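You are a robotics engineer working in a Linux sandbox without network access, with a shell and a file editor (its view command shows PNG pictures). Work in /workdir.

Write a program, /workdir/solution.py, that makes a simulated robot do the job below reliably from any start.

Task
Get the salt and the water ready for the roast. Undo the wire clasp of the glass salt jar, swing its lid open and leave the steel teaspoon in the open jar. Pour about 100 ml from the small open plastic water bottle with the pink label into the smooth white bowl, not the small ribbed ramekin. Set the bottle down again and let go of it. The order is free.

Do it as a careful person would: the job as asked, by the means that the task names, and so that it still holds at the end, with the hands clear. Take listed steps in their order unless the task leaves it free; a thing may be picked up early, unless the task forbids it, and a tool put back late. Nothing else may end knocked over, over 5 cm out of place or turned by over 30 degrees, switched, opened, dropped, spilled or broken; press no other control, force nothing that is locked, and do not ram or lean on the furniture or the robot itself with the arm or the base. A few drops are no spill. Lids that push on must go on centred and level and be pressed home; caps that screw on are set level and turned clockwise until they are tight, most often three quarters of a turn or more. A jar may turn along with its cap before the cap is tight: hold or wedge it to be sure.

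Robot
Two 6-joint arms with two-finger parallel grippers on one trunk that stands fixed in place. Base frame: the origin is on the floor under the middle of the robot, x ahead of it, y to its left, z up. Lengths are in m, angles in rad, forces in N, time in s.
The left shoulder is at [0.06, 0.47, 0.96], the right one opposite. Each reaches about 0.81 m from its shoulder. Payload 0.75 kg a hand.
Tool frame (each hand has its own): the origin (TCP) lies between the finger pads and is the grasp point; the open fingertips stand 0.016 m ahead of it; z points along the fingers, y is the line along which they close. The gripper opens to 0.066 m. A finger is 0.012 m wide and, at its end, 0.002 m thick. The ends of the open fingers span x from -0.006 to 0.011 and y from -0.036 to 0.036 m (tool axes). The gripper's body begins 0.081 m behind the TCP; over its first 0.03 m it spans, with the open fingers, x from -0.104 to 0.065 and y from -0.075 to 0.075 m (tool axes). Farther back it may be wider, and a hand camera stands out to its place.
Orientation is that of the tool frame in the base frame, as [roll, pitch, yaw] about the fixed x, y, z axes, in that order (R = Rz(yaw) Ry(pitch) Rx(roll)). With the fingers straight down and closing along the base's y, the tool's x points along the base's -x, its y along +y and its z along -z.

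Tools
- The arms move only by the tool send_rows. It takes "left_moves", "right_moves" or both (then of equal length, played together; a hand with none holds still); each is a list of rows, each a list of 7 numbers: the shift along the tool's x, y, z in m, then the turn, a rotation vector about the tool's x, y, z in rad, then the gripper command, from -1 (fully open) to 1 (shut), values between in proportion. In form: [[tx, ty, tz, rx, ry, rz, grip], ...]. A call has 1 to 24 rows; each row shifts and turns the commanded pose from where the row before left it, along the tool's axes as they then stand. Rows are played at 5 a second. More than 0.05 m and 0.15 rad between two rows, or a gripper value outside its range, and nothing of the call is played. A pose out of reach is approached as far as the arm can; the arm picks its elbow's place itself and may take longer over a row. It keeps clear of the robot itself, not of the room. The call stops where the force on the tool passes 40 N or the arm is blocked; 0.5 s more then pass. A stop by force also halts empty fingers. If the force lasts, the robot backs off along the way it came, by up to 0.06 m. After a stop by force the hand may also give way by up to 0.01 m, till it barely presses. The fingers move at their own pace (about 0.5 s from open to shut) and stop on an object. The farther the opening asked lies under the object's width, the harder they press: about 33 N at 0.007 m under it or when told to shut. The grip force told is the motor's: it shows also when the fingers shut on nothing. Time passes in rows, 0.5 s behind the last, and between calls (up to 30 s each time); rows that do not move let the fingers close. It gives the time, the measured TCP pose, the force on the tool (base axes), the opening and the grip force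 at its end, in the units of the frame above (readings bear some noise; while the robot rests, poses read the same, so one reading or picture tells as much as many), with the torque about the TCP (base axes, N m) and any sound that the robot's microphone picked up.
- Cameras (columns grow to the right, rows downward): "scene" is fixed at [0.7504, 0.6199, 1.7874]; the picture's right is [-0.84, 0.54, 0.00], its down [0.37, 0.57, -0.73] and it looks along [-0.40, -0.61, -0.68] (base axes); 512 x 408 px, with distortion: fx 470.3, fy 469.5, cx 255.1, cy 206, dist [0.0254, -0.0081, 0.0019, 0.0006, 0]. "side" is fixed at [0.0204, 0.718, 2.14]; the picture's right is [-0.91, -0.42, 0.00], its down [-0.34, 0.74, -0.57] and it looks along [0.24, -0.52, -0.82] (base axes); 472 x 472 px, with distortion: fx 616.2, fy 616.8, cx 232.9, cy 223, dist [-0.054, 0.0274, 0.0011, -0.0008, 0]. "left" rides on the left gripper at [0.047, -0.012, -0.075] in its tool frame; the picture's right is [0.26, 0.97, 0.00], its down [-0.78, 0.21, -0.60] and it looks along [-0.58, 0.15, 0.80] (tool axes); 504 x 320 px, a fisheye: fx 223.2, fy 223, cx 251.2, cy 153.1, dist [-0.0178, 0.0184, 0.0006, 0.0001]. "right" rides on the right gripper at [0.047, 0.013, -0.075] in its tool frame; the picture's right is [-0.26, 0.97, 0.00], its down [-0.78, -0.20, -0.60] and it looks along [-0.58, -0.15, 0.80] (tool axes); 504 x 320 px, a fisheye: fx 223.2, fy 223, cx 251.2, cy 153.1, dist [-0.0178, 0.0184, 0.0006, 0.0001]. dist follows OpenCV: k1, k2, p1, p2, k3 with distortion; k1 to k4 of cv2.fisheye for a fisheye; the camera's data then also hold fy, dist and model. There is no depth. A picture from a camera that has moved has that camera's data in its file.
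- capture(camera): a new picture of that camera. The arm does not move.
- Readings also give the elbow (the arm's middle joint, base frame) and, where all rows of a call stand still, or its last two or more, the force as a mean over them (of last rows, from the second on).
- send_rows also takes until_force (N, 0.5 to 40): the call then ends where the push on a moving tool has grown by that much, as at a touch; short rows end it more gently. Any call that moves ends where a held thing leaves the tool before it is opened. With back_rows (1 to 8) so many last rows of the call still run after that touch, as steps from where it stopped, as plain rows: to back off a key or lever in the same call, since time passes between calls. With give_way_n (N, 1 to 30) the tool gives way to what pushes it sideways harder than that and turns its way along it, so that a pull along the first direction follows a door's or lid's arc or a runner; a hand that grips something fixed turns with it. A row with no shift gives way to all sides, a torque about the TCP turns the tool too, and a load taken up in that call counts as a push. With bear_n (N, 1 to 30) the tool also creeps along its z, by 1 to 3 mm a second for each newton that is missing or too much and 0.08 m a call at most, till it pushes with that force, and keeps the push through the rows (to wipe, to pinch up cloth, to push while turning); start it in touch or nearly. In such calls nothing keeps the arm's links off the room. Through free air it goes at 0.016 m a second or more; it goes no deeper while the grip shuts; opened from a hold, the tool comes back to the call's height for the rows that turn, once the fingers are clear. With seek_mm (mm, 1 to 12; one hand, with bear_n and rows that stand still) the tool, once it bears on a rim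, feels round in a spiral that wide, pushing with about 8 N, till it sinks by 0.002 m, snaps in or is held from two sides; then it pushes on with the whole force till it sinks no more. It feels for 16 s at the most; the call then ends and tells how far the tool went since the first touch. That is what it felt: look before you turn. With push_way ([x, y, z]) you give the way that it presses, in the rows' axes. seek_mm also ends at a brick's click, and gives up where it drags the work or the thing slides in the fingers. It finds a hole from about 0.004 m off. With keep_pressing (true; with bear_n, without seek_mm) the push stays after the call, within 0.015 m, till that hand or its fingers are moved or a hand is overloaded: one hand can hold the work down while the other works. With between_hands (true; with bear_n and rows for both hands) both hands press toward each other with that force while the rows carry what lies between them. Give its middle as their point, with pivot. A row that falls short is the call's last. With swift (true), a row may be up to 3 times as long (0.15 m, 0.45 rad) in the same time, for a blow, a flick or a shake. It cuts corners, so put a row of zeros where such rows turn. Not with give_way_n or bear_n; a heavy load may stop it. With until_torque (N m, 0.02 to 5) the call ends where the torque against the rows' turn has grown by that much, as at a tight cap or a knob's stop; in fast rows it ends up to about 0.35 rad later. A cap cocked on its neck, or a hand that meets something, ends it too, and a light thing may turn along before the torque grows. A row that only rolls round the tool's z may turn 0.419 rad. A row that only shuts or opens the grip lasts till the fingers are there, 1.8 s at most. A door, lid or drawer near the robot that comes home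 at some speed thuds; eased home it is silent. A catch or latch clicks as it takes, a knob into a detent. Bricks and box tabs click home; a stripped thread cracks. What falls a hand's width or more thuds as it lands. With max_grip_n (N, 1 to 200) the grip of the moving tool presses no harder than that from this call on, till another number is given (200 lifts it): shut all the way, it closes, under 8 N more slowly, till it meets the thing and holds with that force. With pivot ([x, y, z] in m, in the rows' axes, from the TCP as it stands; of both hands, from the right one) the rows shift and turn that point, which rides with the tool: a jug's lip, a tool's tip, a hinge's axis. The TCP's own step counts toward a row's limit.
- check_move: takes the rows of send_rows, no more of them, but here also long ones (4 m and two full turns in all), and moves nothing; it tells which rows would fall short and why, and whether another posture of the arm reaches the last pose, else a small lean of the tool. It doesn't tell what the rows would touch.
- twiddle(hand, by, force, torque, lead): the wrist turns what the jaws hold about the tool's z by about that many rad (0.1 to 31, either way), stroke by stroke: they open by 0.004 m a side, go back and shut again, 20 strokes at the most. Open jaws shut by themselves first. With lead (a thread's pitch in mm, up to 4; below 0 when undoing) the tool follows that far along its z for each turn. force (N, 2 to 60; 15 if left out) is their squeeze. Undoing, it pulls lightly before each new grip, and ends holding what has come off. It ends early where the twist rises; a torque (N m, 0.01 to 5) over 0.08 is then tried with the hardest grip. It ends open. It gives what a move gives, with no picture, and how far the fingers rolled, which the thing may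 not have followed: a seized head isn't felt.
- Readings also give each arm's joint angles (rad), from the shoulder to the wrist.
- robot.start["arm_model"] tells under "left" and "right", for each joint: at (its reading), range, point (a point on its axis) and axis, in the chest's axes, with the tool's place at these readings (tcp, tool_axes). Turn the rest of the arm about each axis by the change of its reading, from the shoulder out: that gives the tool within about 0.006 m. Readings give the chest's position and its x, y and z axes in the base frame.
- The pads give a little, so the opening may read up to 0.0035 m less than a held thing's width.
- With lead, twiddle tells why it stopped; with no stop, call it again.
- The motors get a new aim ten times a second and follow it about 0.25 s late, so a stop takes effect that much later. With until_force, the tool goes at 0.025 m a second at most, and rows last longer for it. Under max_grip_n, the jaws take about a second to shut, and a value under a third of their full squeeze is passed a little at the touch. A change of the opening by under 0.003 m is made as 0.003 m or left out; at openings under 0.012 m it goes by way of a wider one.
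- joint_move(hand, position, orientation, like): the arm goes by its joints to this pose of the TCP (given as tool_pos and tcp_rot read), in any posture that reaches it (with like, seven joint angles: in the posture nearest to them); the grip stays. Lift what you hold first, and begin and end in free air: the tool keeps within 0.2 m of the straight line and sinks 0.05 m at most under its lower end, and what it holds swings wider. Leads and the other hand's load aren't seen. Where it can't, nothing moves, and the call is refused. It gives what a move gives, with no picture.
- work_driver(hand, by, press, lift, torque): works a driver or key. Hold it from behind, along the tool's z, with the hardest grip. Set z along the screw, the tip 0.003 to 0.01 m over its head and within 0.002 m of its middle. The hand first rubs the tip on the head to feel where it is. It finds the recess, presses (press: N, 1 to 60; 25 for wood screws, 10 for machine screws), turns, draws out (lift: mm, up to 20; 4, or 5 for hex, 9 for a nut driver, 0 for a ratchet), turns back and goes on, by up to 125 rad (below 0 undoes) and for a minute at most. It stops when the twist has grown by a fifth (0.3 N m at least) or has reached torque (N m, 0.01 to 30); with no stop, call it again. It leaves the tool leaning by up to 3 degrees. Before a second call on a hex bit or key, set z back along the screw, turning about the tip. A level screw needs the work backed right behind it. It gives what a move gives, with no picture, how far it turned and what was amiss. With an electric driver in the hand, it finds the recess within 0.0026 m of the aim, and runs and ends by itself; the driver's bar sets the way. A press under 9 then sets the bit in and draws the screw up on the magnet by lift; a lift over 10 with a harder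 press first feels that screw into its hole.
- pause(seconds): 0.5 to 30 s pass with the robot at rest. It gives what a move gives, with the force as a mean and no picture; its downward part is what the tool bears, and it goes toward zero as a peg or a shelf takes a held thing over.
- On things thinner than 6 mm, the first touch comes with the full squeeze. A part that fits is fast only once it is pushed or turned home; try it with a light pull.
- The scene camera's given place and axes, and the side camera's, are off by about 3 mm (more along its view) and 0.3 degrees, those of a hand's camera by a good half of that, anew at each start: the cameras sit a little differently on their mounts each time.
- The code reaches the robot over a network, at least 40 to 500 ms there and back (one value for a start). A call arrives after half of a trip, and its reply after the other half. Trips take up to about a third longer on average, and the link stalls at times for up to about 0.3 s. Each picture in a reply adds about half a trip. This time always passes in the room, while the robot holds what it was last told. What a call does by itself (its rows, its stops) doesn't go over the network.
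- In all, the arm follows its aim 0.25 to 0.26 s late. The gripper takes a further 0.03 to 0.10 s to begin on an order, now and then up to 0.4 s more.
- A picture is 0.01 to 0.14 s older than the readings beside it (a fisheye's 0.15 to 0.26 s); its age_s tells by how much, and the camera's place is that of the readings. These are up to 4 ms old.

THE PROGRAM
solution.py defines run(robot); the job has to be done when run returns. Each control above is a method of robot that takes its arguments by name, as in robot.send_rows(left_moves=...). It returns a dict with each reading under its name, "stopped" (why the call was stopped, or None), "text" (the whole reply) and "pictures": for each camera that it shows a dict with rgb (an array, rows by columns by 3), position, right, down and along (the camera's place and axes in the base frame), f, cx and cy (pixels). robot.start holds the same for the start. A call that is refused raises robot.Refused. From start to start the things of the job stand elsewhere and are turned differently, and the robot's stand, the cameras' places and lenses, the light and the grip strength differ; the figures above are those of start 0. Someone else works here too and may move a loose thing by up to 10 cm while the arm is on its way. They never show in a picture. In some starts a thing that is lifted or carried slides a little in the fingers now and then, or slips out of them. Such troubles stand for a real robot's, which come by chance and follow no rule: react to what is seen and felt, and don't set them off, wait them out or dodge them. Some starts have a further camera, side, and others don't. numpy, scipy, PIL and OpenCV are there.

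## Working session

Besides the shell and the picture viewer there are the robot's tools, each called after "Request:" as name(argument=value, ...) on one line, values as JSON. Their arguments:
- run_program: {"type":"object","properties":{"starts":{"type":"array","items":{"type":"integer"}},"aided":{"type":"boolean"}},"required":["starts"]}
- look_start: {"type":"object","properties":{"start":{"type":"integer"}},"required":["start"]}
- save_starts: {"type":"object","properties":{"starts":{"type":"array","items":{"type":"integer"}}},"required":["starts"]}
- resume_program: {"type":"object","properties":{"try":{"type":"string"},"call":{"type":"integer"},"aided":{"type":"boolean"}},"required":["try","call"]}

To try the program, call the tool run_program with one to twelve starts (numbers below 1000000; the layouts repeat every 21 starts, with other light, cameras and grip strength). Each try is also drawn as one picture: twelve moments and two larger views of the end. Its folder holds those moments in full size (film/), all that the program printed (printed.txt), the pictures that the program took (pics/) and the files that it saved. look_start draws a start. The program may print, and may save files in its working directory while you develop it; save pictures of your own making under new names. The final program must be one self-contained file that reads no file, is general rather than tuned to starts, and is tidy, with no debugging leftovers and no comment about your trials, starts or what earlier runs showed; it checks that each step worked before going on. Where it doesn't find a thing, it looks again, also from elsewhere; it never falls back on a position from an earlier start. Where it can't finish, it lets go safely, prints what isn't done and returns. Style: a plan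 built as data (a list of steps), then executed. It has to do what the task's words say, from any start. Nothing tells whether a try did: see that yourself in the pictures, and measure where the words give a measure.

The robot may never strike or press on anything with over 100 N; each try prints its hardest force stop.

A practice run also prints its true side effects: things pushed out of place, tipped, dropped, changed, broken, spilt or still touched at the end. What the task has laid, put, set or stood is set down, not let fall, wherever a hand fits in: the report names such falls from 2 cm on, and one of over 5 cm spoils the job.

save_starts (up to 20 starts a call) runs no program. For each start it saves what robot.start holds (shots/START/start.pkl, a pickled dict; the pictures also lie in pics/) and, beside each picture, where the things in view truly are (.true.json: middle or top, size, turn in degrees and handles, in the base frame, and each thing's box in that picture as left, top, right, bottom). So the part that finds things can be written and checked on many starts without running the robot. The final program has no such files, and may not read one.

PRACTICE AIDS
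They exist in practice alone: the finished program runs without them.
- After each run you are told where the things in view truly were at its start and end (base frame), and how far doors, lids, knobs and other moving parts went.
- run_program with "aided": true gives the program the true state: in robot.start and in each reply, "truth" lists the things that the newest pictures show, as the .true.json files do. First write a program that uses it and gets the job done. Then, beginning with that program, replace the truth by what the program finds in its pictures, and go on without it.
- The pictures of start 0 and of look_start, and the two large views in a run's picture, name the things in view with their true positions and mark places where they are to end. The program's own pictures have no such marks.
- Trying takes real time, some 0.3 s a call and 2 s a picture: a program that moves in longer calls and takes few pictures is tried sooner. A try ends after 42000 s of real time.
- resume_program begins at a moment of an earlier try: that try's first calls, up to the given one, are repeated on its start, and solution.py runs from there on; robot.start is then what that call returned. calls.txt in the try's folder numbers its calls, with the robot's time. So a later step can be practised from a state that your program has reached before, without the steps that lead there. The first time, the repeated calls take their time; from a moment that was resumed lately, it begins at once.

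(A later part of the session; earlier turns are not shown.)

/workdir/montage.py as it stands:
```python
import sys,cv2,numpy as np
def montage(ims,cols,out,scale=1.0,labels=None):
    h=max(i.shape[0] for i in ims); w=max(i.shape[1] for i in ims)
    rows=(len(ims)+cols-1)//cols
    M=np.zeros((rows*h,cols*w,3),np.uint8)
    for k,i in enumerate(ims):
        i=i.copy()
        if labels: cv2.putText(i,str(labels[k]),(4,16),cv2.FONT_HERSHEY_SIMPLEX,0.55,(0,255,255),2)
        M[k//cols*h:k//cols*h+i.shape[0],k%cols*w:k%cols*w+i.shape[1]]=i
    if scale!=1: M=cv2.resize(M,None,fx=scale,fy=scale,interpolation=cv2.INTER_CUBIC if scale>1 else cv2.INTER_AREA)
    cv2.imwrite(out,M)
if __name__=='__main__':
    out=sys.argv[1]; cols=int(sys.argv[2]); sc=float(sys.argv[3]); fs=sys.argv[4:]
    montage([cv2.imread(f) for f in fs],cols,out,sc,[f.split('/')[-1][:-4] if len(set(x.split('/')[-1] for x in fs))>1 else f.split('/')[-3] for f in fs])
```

Request:
resume_program(try="007_start0", call=31, aided=true)

```text
start 0: the program ran to its end; ended at 63 s after 39 calls; force stops 0; side effects: none; picture: runs/010_start0/film.png
truly, at the start (base frame, m): wire clasp middle [0.324, -0.158, 1.029], turned to 0.0 degrees (shut 0.0, open 150.0); salt jar lid middle [0.381, -0.154, 1.03], turned to -0.0 degrees (shut 0.0, open 125.0); teaspoon middle [0.372, 0.078, 0.897], turned 45.0 degrees; salt jar middle [0.381, -0.154, 0.954], turned -86.0 degrees; water bottle middle [0.371, 0.182, 0.971], turned 89.0 degrees; white bowl middle [0.687, -0.089, 0.925], turned -69.0 degrees; potato chunk middle [0.331, -0.418, 0.963], turned -29.0 degrees; rosemary sprig middle [0.371, -0.397, 0.959], turned 14.0 degrees; potato chunk middle [0.271, -0.449, 0.97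], turned -120.0 degrees; rosemary sprig middle [0.372, -0.428, 0.966], turned -92.0 degrees; potato chunk middle [0.366, -0.397, 0.931], turned -54.0 degrees; potato chunk middle [0.291, -0.434, 0.936], turned 79.0 degrees; green pepper strip middle [0.415, -0.368, 0.939], turned 179.0 degrees; potato chunk middle [0.327, -0.418, 0.93], turned 132.0 degrees; potato chunk middle [0.404, -0.387, 0.939], turned 109.0 degrees; water bottle cap middle [0.45, 0.27, 0.898], turned -180.0 degrees
truly, at the end (base frame, m): wire clasp middle [0.303, -0.128, 0.987], turned to 125.4 degrees (shut 0.0, open 150.0); salt jar lid middle [0.377, -0.148, 1.03], turned to -0.0 degrees (shut 0.0, open 125.0); teaspoon middle [0.372, 0.078, 0.897], turned 45.0 degrees; salt jar middle [0.377, -0.148, 0.954], turned -104.0 degrees; water bottle middle [0.371, 0.182, 0.971], turned 89.0 degrees; white bowl middle [0.687, -0.089, 0.925], turned -69.0 degrees; rosemary sprig middle [0.497, -0.353, 0.966], turned 134.0 degrees; red onion slice middle [0.536, -0.316, 0.938], turned -153.0 degrees; potato chunk middle [0.536, -0.341, 0.955], turned 23.0 degrees; red onion slice middle [0.545, -0.327, 0.936], turned 134.0 degrees; red onion slice middle [0.479, -0.339, 0.921], turned 9.0 degrees; potato chunk middle [0.504, -0.334, 0.923], turned 114.0 degrees; potato chunk middle [0.462, -0.362, 0.931], turned -125.0 degrees; green pepper strip middle [0.415, -0.368, 0.939], turned 179.0 degrees; orange pepper strip middle [0.461, -0.378, 0.948], turned 161.0 degrees; potato chunk middle [0.578, -0.327, 0.934], turned -58.0 degrees
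truly, parts that move: wire clasp turns from 0 (shut) to 150 (open) degrees: 0 at the start, 0 to 125.4 on the way, 125.4 at the end; salt jar lid turns from 0 (shut) to 125 (open) degrees: -0 at the start, -0 to 12.3 on the way, -0 at the end
clasp r 0.0948 z 1.0205 jar ([0.382, -0.152, 0.954], -89.0, 0) clasp 72.6 lid -0.0  
clasp r 0.0966 z 1.0022 jar ([0.382, -0.152, 0.954], -89.0, 0) clasp 87.1 lid -0.0  
clasp r 0.0945 z 0.9881 jar ([0.382, -0.152, 0.954], -89.0, 0) clasp 108.3 lid -0.0  
clasp r 0.0889 z 0.9779 jar ([0.382, -0.152, 0.954], -89.0, 0) clasp 125.1 lid -0.0  
up r 0.1013 z 1.0832 jar ([0.382, -0.152, 0.954], -89.0, 0) clasp 125.2 lid -0.0  
pre r 0.0670 z 1.0204 jar ([0.382, -0.152, 0.954], -89.0, 0) clasp 125.2 lid -0.0  
under r 0.0531 z 1.0172 jar ([0.381, -0.148, 0.954], -95.0, 0) clasp 125.2 lid -0.0  
lift 0 r 0.0537 z 1.0210 jar ([0.381, -0.148, 0.954], -95.0, 0) clasp 125.2 lid 1.7  
lift 4 r 0.0533 z 1.0288 jar ([0.381, -0.148, 0.954], -95.0, 0) clasp 125.2 lid 5.5  
lift 8 r 0.0516 z 1.0363 jar ([0.38, -0.148, 0.954], -96.0, 0) clasp 125.2 lid 9.3  
lift 12 r 0.0481 z 1.0425 jar ([0.381, -0.146, 0.955], -98.0, 1) clasp 125.2 lid 10.5  
lift 18 r 0.0371 z 1.0510 jar ([0.385, -0.145, 0.957], -98.0, 4) clasp 125.2 lid 12.3  
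lift 25 r 0.0245 z 1.0587 jar ([0.377, -0.148, 0.954], -104.0, 0) clasp 125.4 lid -0.0  ['heard: thud']
lift 35 r 0.0123 z 1.0689 jar ([0.377, -0.148, 0.954], -104.0, 0) clasp 125.4 lid -0.0  
lift 50 r -0.0016 z 1.0841 jar ([0.377, -0.148, 0.954], -104.0, 0) clasp 125.4 lid -0.0  
lift 60 r -0.0132 z 1.0919 jar ([0.377, -0.148, 0.954], -104.0, 0) clasp 125.4 lid -0.0  
lift 70 r -0.0259 z 1.0976 jar ([0.377, -0.148, 0.954], -104.0, 0) clasp 125.4 lid -0.0  
lift 75 r -0.0331 z 1.0997 jar ([0.377, -0.148, 0.954], -104.0, 0) clasp 125.4 lid -0.0  
lift 80 r -0.0395 z 1.1012 jar ([0.377, -0.148, 0.954], -104.0, 0) clasp 125.4 lid -0.0  
lift 85 r -0.0465 z 1.1022 jar ([0.377, -0.148, 0.954], -104.0, 0) clasp 125.4 lid -0.0  
lift 90 r -0.0531 z 1.1025 jar ([0.377, -0.148, 0.954], -104.0, 0) clasp 125.4 lid -0.0  
lift 100 r -0.0672 z 1.1009 jar ([0.377, -0.148, 0.954], -104.0, 0) clasp 125.4 lid -0.0
```

```bash
cd /workdir && ls && wc -l src/*
```

```text
dv.py
e1.py
e2.py
e3.py
e4.py
e5.py
e6.py
e7.py
lib0.py
mk.sh
montage.py
o1.txt
o2.txt
pics
runs
sfm.py
shots
solution.py
src
start0
t1.py
t2.py
t3.py
t4.py
t5.py
t6.py
t7.py
t8.py
tools_list.py
v
zoom.py
  157 src/a_geom.py
  135 src/b_arm.py
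   85 src/c_calib.py
   38 src/dev.py
  415 total
```

```bash
cd /workdir && cat src/a_geom.py src/b_arm.py
```

```text
"""Open the salt jar, stand the teaspoon in it and pour 100 ml of water into the white bowl."""
import itertools

import cv2
import numpy as np
from scipy import ndimage
from scipy.optimize import least_squares
from scipy.spatial.transform import Rotation

# ---------------------------------------------------------------- geometry

UP = np.array([0.0, 0.0, 1.0])
TABLE = 0.89


def unit(v):
    v = np.asarray(v, float)
    return v / np.linalg.norm(v, axis=-1, keepdims=True)


def rot(vector):
    return Rotation.from_rotvec(vector).as_matrix()


def rotvec(matrix):
    return Rotation.from_matrix(matrix).as_rotvec()


def rot_y(a):
    c, s = np.cos(a), np.sin(a)
    return np.array([[c, 0, s], [0, 1, 0], [-s, 0, c]])


def rot_z(a):
    c, s = np.cos(a), np.sin(a)
    return np.array([[c, -s, 0], [s, c, 0], [0, 0, 1]])


def heading(a):
    return np.stack([np.cos(a), np.sin(a), np.zeros_like(a)], -1)


def bearing(v):
    return np.arctan2(v[..., 1], v[..., 0])


def wrap(a):
    return (a + np.pi) % (2 * np.pi) - np.pi


def at_height(xy, z):
    return np.array([xy[0], xy[1], z])


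def tilted(azimuth, tilt, roll=0.0):
    """Tool axes with the fingers tilted from straight down toward the azimuth, then rolled."""
    return rot_z(azimuth) @ rot_y(np.pi - tilt) @ rot_z(roll)


def circle(centre, radius, z, n=48):
    return at_height(centre, z) + radius * heading(np.arange(n) * 2 * np.pi / n)


# ---------------------------------------------------------------- kinematics
# Joints: waist, shoulder, elbow, forearm roll, wrist pitch, wrist roll, signed as on the right arm.

SHOULDER = {"left": np.array([0.06, 0.47, 0.96]), "right": np.array([0.06, -0.47, 0.96])}
JOINT_SIGN = {"left": np.array([-1, 1, 1, -1, 1, -1]), "right": np.ones(6)}
UPPER_ARM, FOREARM, HAND, UPPER_ARM_KINK = 0.3058, 0.3, 0.2, 0.1959
JOINT_LOW = np.array([-3.054, -1.815, 0.035, -3.054, -1.832, -3.054])
JOINT_HIGH = np.array([3.054, 1.221, 3.106, 3.054, 2.199, 3.054])


def links(side, q):
    """Elbow, wrist, TCP and tool axes at the joint angles q."""
    waist = rot_z(q[0])
    elbow = SHOULDER[side] + UPPER_ARM * waist @ rot_y(q[1] + UPPER_ARM_KINK)[:, 2]
    forearm = waist @ rot_y(q[1] + q[2])
    wrist = elbow + FOREARM * forearm[:, 2]
    axes = forearm @ rot_z(q[3]) @ rot_y(q[4]) @ rot_z(q[5])
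    return elbow, wrist, wrist + HAND * axes[:, 2], axes


def forward(side, q):
    return links(side, q)[2:]


def postures(side, p, axes, margin=0.0):
    """All joint angles, at least margin inside their ranges, that put the tool at this pose."""
    w = p - HAND * axes[:, 2] - SHOULDER[side]
    d = np.linalg.norm(w)
    if not 0.1 < d < UPPER_ARM + FOREARM:
        return []
    waist, lean = bearing(w), np.arctan2(np.hypot(w[0], w[1]), w[2])
    upper = lean - np.arccos((UPPER_ARM**2 + d * d - FOREARM**2) / (2 * UPPER_ARM * d))
    lower = lean + np.arccos((FOREARM**2 + d * d - UPPER_ARM**2) / (2 * FOREARM * d))
    m = (rot_z(waist) @ rot_y(lower)).T @ axes
    shoulder = upper - UPPER_ARM_KINK
    found = [np.array([waist, shoulder, lower - shoulder, np.arctan2(s * m[1, 2], s * m[0, 2]),
                       s * np.arccos(np.clip(m[2, 2], -1, 1)), np.arctan2(s * m[2, 1], -s * m[2, 0])])
             for s in (1, -1)]
    return [q for q in found if (q > JOINT_LOW + margin).all() and (q < JOINT_HIGH - margin).all()]


def posture_near(side, p, axes, like, margin=0.0):
    return min(postures(side, p, axes, margin), key=lambda q: np.abs(q - like).sum(), default=None)


# ---------------------------------------------------------------- cameras

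class View:
    """One picture with its lens and the place that it was taken from."""

    def __init__(self, picture, name, joints=None):
        self.name, self.joints, self.rgb = name, joints, np.asarray(picture["rgb"])
        u, _, vt = np.linalg.svd(np.column_stack([picture[k] for k in ("right", "down", "along")]))
        self.told = np.array(picture["position"], float), u @ vt
        self.p, self.axes = self.told
        self.fisheye = picture.get("model") == "fisheye"
        self.focus = np.array([picture["f"], picture.get("fy", picture["f"])], float)
        self.centre = np.array([picture["cx"], picture["cy"]], float)
        self.dist = np.array(picture.get("dist", np.zeros(5)), float)
        self.free = np.ones(self.rgb.shape[:2], np.uint8)

    def _stretch(self, angle):
        return np.polyval([*self.dist[3::-1], 1.0], angle * angle)

    def project(self, points):
        v = (np.asarray(points, float) - self.p) @ self.axes
        if self.fisheye:
            r = np.hypot(v[..., 0], v[..., 1]) + 1e-12
            angle = np.minimum(np.arctan2(r, v[..., 2]), 1.6)
            return v[..., :2] * (angle * self._stretch(angle) / r)[..., None] * self.focus + self.centre
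        x, y = (np.clip(v[..., i] / np.maximum(v[..., 2], 1e-6), -1.2, 1.2) for i in (0, 1))
        k1, k2, p1, p2, k3 = self.dist
        r2 = x * x + y * y
        gain = 1 + r2 * (k1 + r2 * (k2 + r2 * k3))
        return np.stack([x * gain + 2 * p1 * x * y + p2 * (r2 + 2 * x * x),
                         y * gain + 2 * p2 * x * y + p1 * (r2 + 2 * y * y)], -1) * self.focus + self.centre

    def sights(self, pixels):
        """Unit rays through the pixels, in the camera's own axes."""
        m = (np.asarray(pixels, float) - self.centre) / self.focus
        if self.fisheye:
            angle = r = np.linalg.norm(m, axis=-1, keepdims=True) + 1e-12
            for _ in range(8):
                angle = r / self._stretch(angle)
            return np.concatenate([m * np.sin(angle) / r, np.cos(angle)], -1)
        m = cv2.undistortPoints(m.reshape(-1, 1, 2), np.eye(3), self.dist).reshape(m.shape)
        return unit(np.concatenate([m, np.ones_like(m[..., :1])], -1))

    def rays(self, pixels):
        return self.sights(pixels) @ self.axes.T

    def at_level(self, pixels, z):
        rays = self.rays(pixels)
        return self.p + rays * ((z - self.p[2]) / rays[..., 2:])
# ---------------------------------------------------------------- arms

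OPEN, SHUT, WIDEST = -1.0, 1.0, 0.066
HALF_PLAY = np.array([0.002, 0.012, 0.009, 0.003, 0.006, 0.003])  # joint lag that friction causes
SAG = np.array([0.0, 0.007, 0.004, 0.0, 0.003, 0.0])


class Trouble(Exception):
    """A step could not be done."""


def opening(gap):
    return float(np.clip(1 - 2 * gap / WIDEST, OPEN, SHUT))


def between(start, end, step, turn):
    """Poses on the straight way from start (left out) to end."""
    (p, a), (goal, b) = start, end
    twist = rotvec(a.T @ b)
    n = max(1, int(np.ceil(max(np.linalg.norm(goal - p) / step, np.linalg.norm(twist) / turn))))
    return [(p + (goal - p) * t, a @ rot(twist * t)) for t in np.arange(1, n + 1) / n]


class Arm:
    """One arm, steered in true joint angles: its readings plus the offsets that calibration finds."""

    def __init__(self, robot, side):
        self.robot, self.side, self.reply = robot, side, robot.start
        self.offset, self.mount = np.zeros(6), np.zeros(6)
        self.grip = OPEN
        self.way = np.zeros(6)
        self.trim = -SAG
        self.goal = self.readings()
        self.aim = forward(side, self.goal)

    def read(self, name):
        return self.reply[f"{self.side}_{name}"]

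    def readings(self):
        """The joint angles as read, sharpened by the finer reading of the tool's pose."""
        q = np.delete(np.array(self.read("joint angles"), float), 2) * JOINT_SIGN[self.side]
        axes = Rotation.from_euler("xyz", self.read("tcp_rot")).as_matrix()
        exact = posture_near(self.side, np.array(self.read("tool_pos"), float), axes, q)
        return q if exact is None or np.abs(exact - q).max() > 0.006 else exact

    def joints(self):
        return self.readings() + self.offset

    def pose(self):
        return forward(self.side, self.joints())

    def target(self):
        """The pose that the arm was last sent to."""
        return forward(self.side, self.goal + self.offset)

    def _rows(self, q):
        """Rows that lead the commanded pose to the readings q, with friction and sag made up for."""
        step = q - self.goal
        self.way = np.where(np.abs(step) > 0.001, np.sign(step), self.way)
        self.goal = q
        order = np.clip(q + self.trim + self.way * HALF_PLAY, JOINT_LOW + 0.02, JOINT_HIGH - 0.02)
        rows = []
        for p, axes in between(self.aim, forward(self.side, order), 0.049, 0.148):
            rows.append([*self.aim[1].T @ (p - self.aim[0]), *rotvec(self.aim[1].T @ axes), self.grip])
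            self.aim = p, axes
        return rows

    def play(self, path, rest=1, **options):
        """Go through true joint angles, about one a row. Returns why it stopped, or None."""
        rows = [row for q in path for row in self._rows(q - self.offset)]
        rows += [[0.0] * 6 + [self.grip]] * rest
        for part in np.array_split(np.array(rows), -(-len(rows) // 24)):
            self.reply = self.robot.send_rows(**{f"{self.side}_moves": part.tolist()}, **options)
            if self.reply["stopped"]:
                self.goal, self.way = self.readings(), np.zeros(6)
                self.aim = forward(self.side, self.goal + self.trim)
                return self.reply["stopped"]
        return None

    def path_through(self, poses, step=0.02, turn=0.08):
        q, start, path = self.goal + self.offset, self.target(), []
        for end in poses:
            for p, axes in between(start, end, step, turn):
                last, q = q, posture_near(self.side, p, axes, q)
                if q is None or np.abs(q - last).max() > 0.6:
                    raise Trouble(f"the {self.side} arm cannot follow the way")
                path.append(q)
            start = end
        return path

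    def follow(self, poses, step=0.02, turn=0.08, **options):
        return self.play(self.path_through(poses, step, turn), **options)

    def swing(self, q):
        """Go to q by the joints, through free air."""
        start = self.goal + self.offset
        fine = [forward(self.side, start + (q - start) * t) for t in np.linspace(0, 1, 13)]
        n = max(max(np.linalg.norm(a[0] - b[0]) / 0.035, np.linalg.norm(rotvec(a[1].T @ b[1])) / 0.11) * 12
                for a, b in zip(fine, fine[1:]))
        n = int(np.ceil(max(n, np.abs(q - start).max() / 0.14, 1)))
        stopped = self.play([start + (q - start) * t for t in np.arange(1, n + 1) / n])
        if stopped:
            raise Trouble(f"the {self.side} arm was stopped on its way: {stopped}")
        self.learn()

    def learn(self):
        """In free air, take what the arm misses its goal by into the trim."""
        self.trim = np.clip(self.trim + self.goal - self.readings(), -0.08, 0.08)
        self.goal = self.readings()

    def settle(self, p, axes, within=0.0012, tries=4):
        """Close in on a nearby pose in free air."""
        for _ in range(tries):
            self.learn()
            now = self.pose()
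            if np.linalg.norm(now[0] - p) < within and np.linalg.norm(rotvec(now[1].T @ axes)) < 0.012:
                break
            self.follow([(p, axes)])
        else:
            self.learn()

    def move(self, p, axes=None, step=0.02, within=0.0012):
        """Go straight to a pose through free air."""
        axes = self.target()[1] if axes is None else axes
        stopped = self.follow([(p, axes)], step)
        if stopped:
            raise Trouble(f"the {self.side} hand was stopped on its way: {stopped}")
        self.settle(p, axes, within)

    def set_grip(self, grip, rows=3, **options):
        self.grip = grip
        self.play([], rest=rows, **options)
        return self.read("finger_gap")
```

```bash
cd /workdir && cat src/c_calib.py src/dev.py dv.py mk.sh e7.py
```

```text
# ---------------------------------------------------------------- self-calibration

# What the open fingers hide of the right hand's picture, in focal lengths from its centre.
FINGER_SHADOWS = ([(-0.33, -0.19), (-0.25, -0.07), (-0.33, 0.65), (-0.36, 1.2), (-1.6, 1.2), (-1.6, 0.2),
                   (-1.0, 0.12), (-0.72, 0.11)],
                  [(0.27, -0.34), (0.29, -0.19), (0.61, 0.56), (0.8, 1.2), (1.6, 1.2), (1.6, -0.3),
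                   (1.0, -0.29), (0.85, -0.25)])
OFFSET_SPREAD = np.radians([0.4, 0.4, 0.4, 3.0, 3.0, 3.0])
MOUNT_SPREAD = np.array([0.0015, 0.0015, 0.003, 0.003, 0.003, 0.003])


def mask_hand(view):
    """Leave only what the lens shows beside the open fingers."""
    view.free[:] = 0
    cv2.circle(view.free, tuple(np.int32(view.centre)), int(1.09 * view.focus[0]), 1, -1)
    mirror = [1 if view.name == "right" else -1, 1]
    for outline in FINGER_SHADOWS:
        cv2.fillPoly(view.free, [np.int32(np.array(outline) * mirror * view.focus + view.centre)], 0)


def true_camera(view, offset, mount):
    read_p, read_axes = forward(view.name, view.joints)
    true_p, true_axes = forward(view.name, view.joints + offset)
    change = true_axes @ read_axes.T
    axes = change @ view.told[1]
    return true_p + change @ (view.told[0] - read_p) + axes @ mount[:3], axes @ rot(mount[3:])


def features(view):
    grey = cv2.cvtColor(view.rgb, cv2.COLOR_RGB2GRAY)
    points, looks = cv2.SIFT_create(1200, contrastThreshold=0.012).detectAndCompute(grey, view.free)
    if len(points) < 20:
        return np.zeros((0, 3)), np.zeros((0, 128))
    return view.sights(np.array([k.pt for k in points]) - 0.25), np.sqrt(looks / looks.sum(1, keepdims=True))


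def common_sights(a, b, features_a, features_b):
    """Sights of the same spots in two views."""
    (sights_a, looks_a), (sights_b, looks_b) = features_a, features_b
    if min(len(sights_a), len(sights_b)) == 0:
        return sights_a[:0], sights_b[:0]
    alike = looks_a @ looks_b.T
    planes = unit(np.cross(a.p - b.p, sights_b @ b.axes.T))
    alike[np.abs(sights_a @ a.axes.T @ planes.T) > 0.2] = 0
    each, best, back = np.arange(len(alike)), alike.argmax(1), alike.argmax(0)
    first = alike[each, best]
    alike[each, best] = 0
    keep = (back[best] == each) & (1 - first < 0.6 * (1 - alike.max(1)))
    return sights_a[keep], sights_b[best[keep]]


def calibrate(arm, views):
    """Find the arm's joint offsets from spots that its camera saw from several places."""
    found = [features(v) for v in views]
    pairs = [(i, j, *common_sights(views[i], views[j], found[i], found[j]))
             for i, j in itertools.combinations(range(len(views)), 2)
             if np.linalg.norm(views[i].p - views[j].p) > 0.03]
    pairs = [(i, j, a[::1 + len(a) // 80], b[::1 + len(a) // 80]) for i, j, a, b in pairs if len(a) >= 12]
    if len(pairs) < 4:
        raise Trouble(f"the {arm.side} camera sees too little to calibrate the arm")
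    spread = np.r_[OFFSET_SPREAD, MOUNT_SPREAD]

    def misses(x):
        cameras = [true_camera(v, *np.split(x * spread, 2)) for v in views]
        out = []
        for i, j, a, b in pairs:
            line = unit(cameras[i][0] - cameras[j][0])
            across_a, across_b = np.cross(line, a @ cameras[i][1].T), np.cross(line, b @ cameras[j][1].T)
            size = np.sqrt((across_a**2).sum(1) + (across_b**2).sum(1))
            out.append(np.cross(across_a, across_b) @ line / size)
        return np.concatenate(out)

    def cost(x, scale):
        e = misses(x) / scale
        return np.r_[np.sign(e) * np.sqrt(np.log1p(e * e)) / 3, x]

    x = np.r_[arm.offset, arm.mount] / spread
    for scale in (0.03, 0.01, 0.004, 0.0025):
        x = least_squares(cost, x, args=(scale,), max_nfev=15).x
    arm.offset, arm.mount = np.split(x * spread, 2)
    for view in views:
        view.p, view.axes = true_camera(view, arm.offset, arm.mount)
    return np.median(np.abs(misses(x)))


import pickle, time
np.set_printoptions(precision=4, suppress=True, linewidth=170)
LOG=[]
def thing(rep,name):
    for t in rep.get('truth') or []:
        if t['name']==name: return t
def snap(arm_or_robot,name,tag=''):
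    arm=arm_or_robot if isinstance(arm_or_robot,Arm) else None
    robot=arm.robot if arm else arm_or_robot
    rep=robot.capture(camera=name); pic=rep['pictures'][name]
    v=View(pic,name,arm.readings() if arm and name==arm.side else None)
    if v.joints is not None:
        mask_hand(v); v.p,v.axes=true_camera(v,arm.offset,arm.mount)
    v.tag=tag; v.truth=rep.get('truth'); v.gap=arm.read('finger_gap') if arm else None
    LOG.append(v)
    return v
def dump():
    pickle.dump([dict(v.__dict__) for v in LOG],open('views.pkl','wb'))
SURVEY=[((0.30,-0.36,1.18),55,10),((0.42,-0.30,1.18),75,25),((0.40,-0.16,1.18),70,25),((0.33,-0.20,1.23),45,20),((0.32,-0.08,1.18),30,15),((0.20,-0.08,1.20),10,30),((0.20,-0.22,1.17),35,15),((0.22,-0.34,1.22),25,35)]
def survey(arm):
    m=1 if arm.side=='right' else -1; vs=[]
    for p,az,t in SURVEY:
        q=posture_near(arm.side,np.array(p)*[1,m,1],tilted(np.radians(az)*m,np.radians(t)),arm.joints(),0.03)
        arm.swing(q); vs.append(snap(arm,arm.side,'survey'))
        if VERB: print('miss mrad',((arm.joints()-q)*1e3).round(),'trim',(arm.trim*1e3).round())
    t=time.time(); e=calibrate(arm,vs); print(arm.side,'calib',np.degrees(arm.offset).round(2),(arm.mount*1e3).round(1),'px',e*223,'s',time.time()-t)
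    return vs
VERB=False
def show(arm,tag=''):
    p,R=arm.pose(); print(tag,arm.side[0],'t',arm.reply['time'],'p',p,'F',arm.read('contact_force'),'gap',arm.read('finger_gap'),arm.read('grasp_force'),'stop',arm.reply['stopped'],{k:v for k,v in arm.reply.items() if 'sound' in k or 'hear' in k})
def jarstate(rep):
    j,c,l=[thing(rep,n) for n in('salt jar','wire clasp','salt jar lid')]
    return f"jar {j and (j['centre'],j['yaw'],j['tilt'])} clasp {c and c['now']} lid {l and l['now']}"
def look_pose(side,eye,target,az):
    """tool pose that puts the camera at eye with target in the free wedge; az = azimuth of the tool's -x"""
    d=unit(np.array(target)-eye); tilt=np.arccos(-d[2])-np.radians(27)
    R=tilted(az,tilt); return eye-R@np.array([0.0474,0.0123*(1 if side=='right' else -1),-0.0757]),R
def snd(rep): return [l for l in rep['text'].split('\n') if 'sound' in l or 'hear' in l]
import sys,glob,re
src=''.join(open(f).read() for f in sorted(glob.glob('/workdir/src/[a-y]_*.py')))
exec(compile(src,'src','exec'))
import pickle
from montage import montage
np.set_printoptions(precision=4,suppress=True,linewidth=170)
def load(run):
    out=[]
    for d in pickle.load(open(f'/workdir/runs/{run}/views.pkl','rb')):
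        v=View.__new__(View); v.__dict__.update(d); out.append(v)
    return out
def tr(v,name):
    for t in v.truth or []:
        if t['name']==name: return t
def virtual(v,target,size=0.2,px=400,up=UP):
    """upright perspective crop around target; returns image and a projector"""
    z=unit(target-v.p); x=unit(np.cross(z,up)); y=np.cross(z,x); d=np.linalg.norm(target-v.p)
    g=(np.arange(px)-px/2+.5)*size/px
    P=target+g[None,:,None]*x+g[:,None,None]*y
    u=v.project(P).astype(np.float32)
    im=cv2.remap(np.ascontiguousarray(v.rgb[...,::-1]),u[...,0],u[...,1],cv2.INTER_CUBIC)
    def pr(X):
        w=np.asarray(X)-v.p; return np.stack([w@x,w@y],-1)/(w@z)[...,None]*d*px/size+px/2-.5
    return im,pr
def poly(im,u,col=(0,255,0),closed=True): cv2.polylines(im,[np.int32(u*16)],closed,col,1,cv2.LINE_AA,4)
def dots(im,u,col=(0,0,255),r=2):
    for p in np.reshape(u,(-1,2)): cv2.circle(im,tuple(np.int32(p*16)),r*16,col,-1,cv2.LINE_AA,4)
#!/bin/bash
# usage: mk.sh exp.py  -> solution.py from src modules + dev helpers + experiment
cat src/[a-c]_*.py $2 src/dev.py $1 > solution.py
def run(robot):
    R=Arm(robot,'right'); R.offset=np.radians([0,0.14,0.05,2.5,-2.55,-0.19]); R.grip=SHUT
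    jar=np.array([0.382, -0.152, 0.954])+[.005,.005,0]; ca=np.radians(-89-90)
    o=heading(ca); t=np.cross(UP,o)
    def st(tag):
        p,A=R.pose(); p=p+A[:,2]*.016; print(tag,'r %.4f z %.4f'%((p-jar)@o,p[2]),jarstate(R.reply),R.reply['stopped'] or '',snd(R.reply) or '')
    Q=R.pose()[1]
    def tip(r,z,tt=0): return (at_height(jar+o*r+t*tt,z)-Q[:,2]*.016,Q)
    R.move(*tip(.09,1.05)); 
    for r,z in ((.095,1.02),(.095,1.0),(.093,.985),(.088,.975)):
        R.follow([tip(r,z)]); st('clasp')
    R.follow([tip(.1,1.0),tip(.1,1.08)]); st('up')
    Q=tilted(np.radians(75),np.radians(62),np.pi/2)
    R.swing(posture_near('right',*tip(.07,1.08,.03),R.joints()))
    R.move(*tip(.066,1.02,.012)); st('pre');snap(R,'scene');snap(R,'side')
    R.move(*tip(.054,1.017,-.008)); st('under');snap(R,'scene');snap(R,'side');snap(R,'right')
    for a,rad in ((0,.108),(4,.107),(8,.105),(12,.10),(18,.092),(25,.085),(35,.08),(50,.08),(60,.08),(70,.08),(75,.08),(80,.08),(85,.08),(90,.08),(100,.08)):
        R.follow([tip(-.054+rad*np.cos(np.radians(a)),1.023+rad*np.sin(np.radians(a)),-.008)],step=.01); st('lift %d'%a)
        if a in (25,60,100): snap(R,'scene');snap(R,'side')
    dump()
```

```bash
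cd /workdir && ls runs && cat t8.py && cat runs/010_start0/printed.txt && cat e6.py && cat tools_list.py
```

```text
003_start0
004_start0
004_start4
005_start0
006_start0
007_start0
008_start0
009_start0
010_start0
from dv import *
ims=[]
for run in sys.argv[1].split(','):
  V=load(run)
  for i,v in enumerate(V):
    if len(sys.argv)>4 and str(i) not in sys.argv[4].split(','): continue
    if v.fisheye: ims.append(cv2.resize(v.rgb[::-1,::-1,::-1][120:,102:402],(600,400),interpolation=cv2.INTER_CUBIC))
    else:
        t=tr(v,sys.argv[2]); ims.append(virtual(v,np.array(t['centre'])+[0,0,.07],float(sys.argv[3]),400)[0])
montage(ims,3,'v/a.png',1,list(range(len(ims))))
clasp r 0.0948 z 1.0205 jar ([0.382, -0.152, 0.954], -89.0, 0) clasp 72.6 lid -0.0  
clasp r 0.0966 z 1.0022 jar ([0.382, -0.152, 0.954], -89.0, 0) clasp 87.1 lid -0.0  
clasp r 0.0945 z 0.9881 jar ([0.382, -0.152, 0.954], -89.0, 0) clasp 108.3 lid -0.0  
clasp r 0.0889 z 0.9779 jar ([0.382, -0.152, 0.954], -89.0, 0) clasp 125.1 lid -0.0  
up r 0.1013 z 1.0832 jar ([0.382, -0.152, 0.954], -89.0, 0) clasp 125.2 lid -0.0  
pre r 0.0670 z 1.0204 jar ([0.382, -0.152, 0.954], -89.0, 0) clasp 125.2 lid -0.0  
under r 0.0531 z 1.0172 jar ([0.381, -0.148, 0.954], -95.0, 0) clasp 125.2 lid -0.0  
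lift 0 r 0.0537 z 1.0210 jar ([0.381, -0.148, 0.954], -95.0, 0) clasp 125.2 lid 1.7  
lift 4 r 0.0533 z 1.0288 jar ([0.381, -0.148, 0.954], -95.0, 0) clasp 125.2 lid 5.5  
lift 8 r 0.0516 z 1.0363 jar ([0.38, -0.148, 0.954], -96.0, 0) clasp 125.2 lid 9.3  
lift 12 r 0.0481 z 1.0425 jar ([0.381, -0.146, 0.955], -98.0, 1) clasp 125.2 lid 10.5  
lift 18 r 0.0371 z 1.0510 jar ([0.385, -0.145, 0.957], -98.0, 4) clasp 125.2 lid 12.3  
lift 25 r 0.0245 z 1.0587 jar ([0.377, -0.148, 0.954], -104.0, 0) clasp 125.4 lid -0.0  ['heard: thud']
lift 35 r 0.0123 z 1.0689 jar ([0.377, -0.148, 0.954], -104.0, 0) clasp 125.4 lid -0.0  
lift 50 r -0.0016 z 1.0841 jar ([0.377, -0.148, 0.954], -104.0, 0) clasp 125.4 lid -0.0  
lift 60 r -0.0132 z 1.0919 jar ([0.377, -0.148, 0.954], -104.0, 0) clasp 125.4 lid -0.0  
lift 70 r -0.0259 z 1.0976 jar ([0.377, -0.148, 0.954], -104.0, 0) clasp 125.4 lid -0.0  
lift 75 r -0.0331 z 1.0997 jar ([0.377, -0.148, 0.954], -104.0, 0) clasp 125.4 lid -0.0  
lift 80 r -0.0395 z 1.1012 jar ([0.377, -0.148, 0.954], -104.0, 0) clasp 125.4 lid -0.0  
lift 85 r -0.0465 z 1.1022 jar ([0.377, -0.148, 0.954], -104.0, 0) clasp 125.4 lid -0.0  
lift 90 r -0.0531 z 1.1025 jar ([0.377, -0.148, 0.954], -104.0, 0) clasp 125.4 lid -0.0  
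lift 100 r -0.0672 z 1.1009 jar ([0.377, -0.148, 0.954], -104.0, 0) clasp 125.4 lid -0.0  
def run(robot):
    R=Arm(robot,'right'); R.offset=np.radians([0,0.14,0.05,2.5,-2.55,-0.19]); R.grip=opening(.05)
    jar=np.array([0.382, -0.152, 0.954])+[.005,.005,0]; ca=np.radians(-89-90)
    o=heading(ca)
    def st(tag):
        p=R.pose()[0]; print(tag,'r %.4f z %.4f'%((p-jar)@o,p[2]-.016),'F',R.read('contact_force'),'gap',R.read('finger_gap'),R.read('grasp_force'),jarstate(R.reply),R.reply['stopped'],snd(R.reply))
    Q=tilted(ca+np.pi,0,0)
    R.grip=opening(.035)
    R.swing(posture_near('right',at_height(jar+o*.056,1.10),Q,R.joints()))
    R.move(at_height(jar+o*.056,1.07),Q); snap(R,'right')
    R.move(at_height(jar+o*.058,1.019+.016),Q); st('at'); snap(R,'right')
    R.set_grip(SHUT,8,max_grip_n=12); st('shut'); snap(R,'right')
    H=at_height(jar-o*.054,1.023); v=at_height(jar+o*.058,1.033)-H; ax=np.cross(o,UP)
    def arc(a): return H+rot(ax*np.radians(a))@v+[0,0,.002]
    for a in (1,2,3,4,6,10,15,20,30,40):
        R.follow([(arc(a),Q)]); st('lift %d'%a)
    snap(R,'scene');snap(R,'right')
    R.set_grip(opening(.035),5); st('let go'); R.set_grip(opening(.035),10); st('let go')
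    snap(R,'scene');snap(R,'right')
    dump()
import json,glob,pickle,numpy as np
for s in range(21):
    T={}
    for f in glob.glob(f'shots/{s}/pics/*.true.json'):
        for t in json.load(open(f))['things']:
            T.setdefault(t['name'],t)
    d=pickle.load(open(f'shots/{s}/start.pkl','rb'))
    print('--',s,list(d['pictures']),'chest',d['chest position'],'L',d['left_tool_pos'],'R',d['right_tool_pos'], 'scene', d['pictures']['scene']['position'], d['pictures']['scene']['rgb'].shape,d['pictures']['scene']['f'])
    for n in ['salt jar','wire clasp','salt jar lid','teaspoon','water bottle','white bowl','water bottle cap']:
        t=T.get(n)
        if t: print('   ',n,{k:v for k,v in t.items() if k not in('name','box','moves','tilt','shut_open','now')})
        else: print('   ',n,'MISSING')
    print('    others',[n for n in T if n not in ['salt jar','wire clasp','salt jar lid','teaspoon','water bottle','white bowl','water bottle cap']])
```

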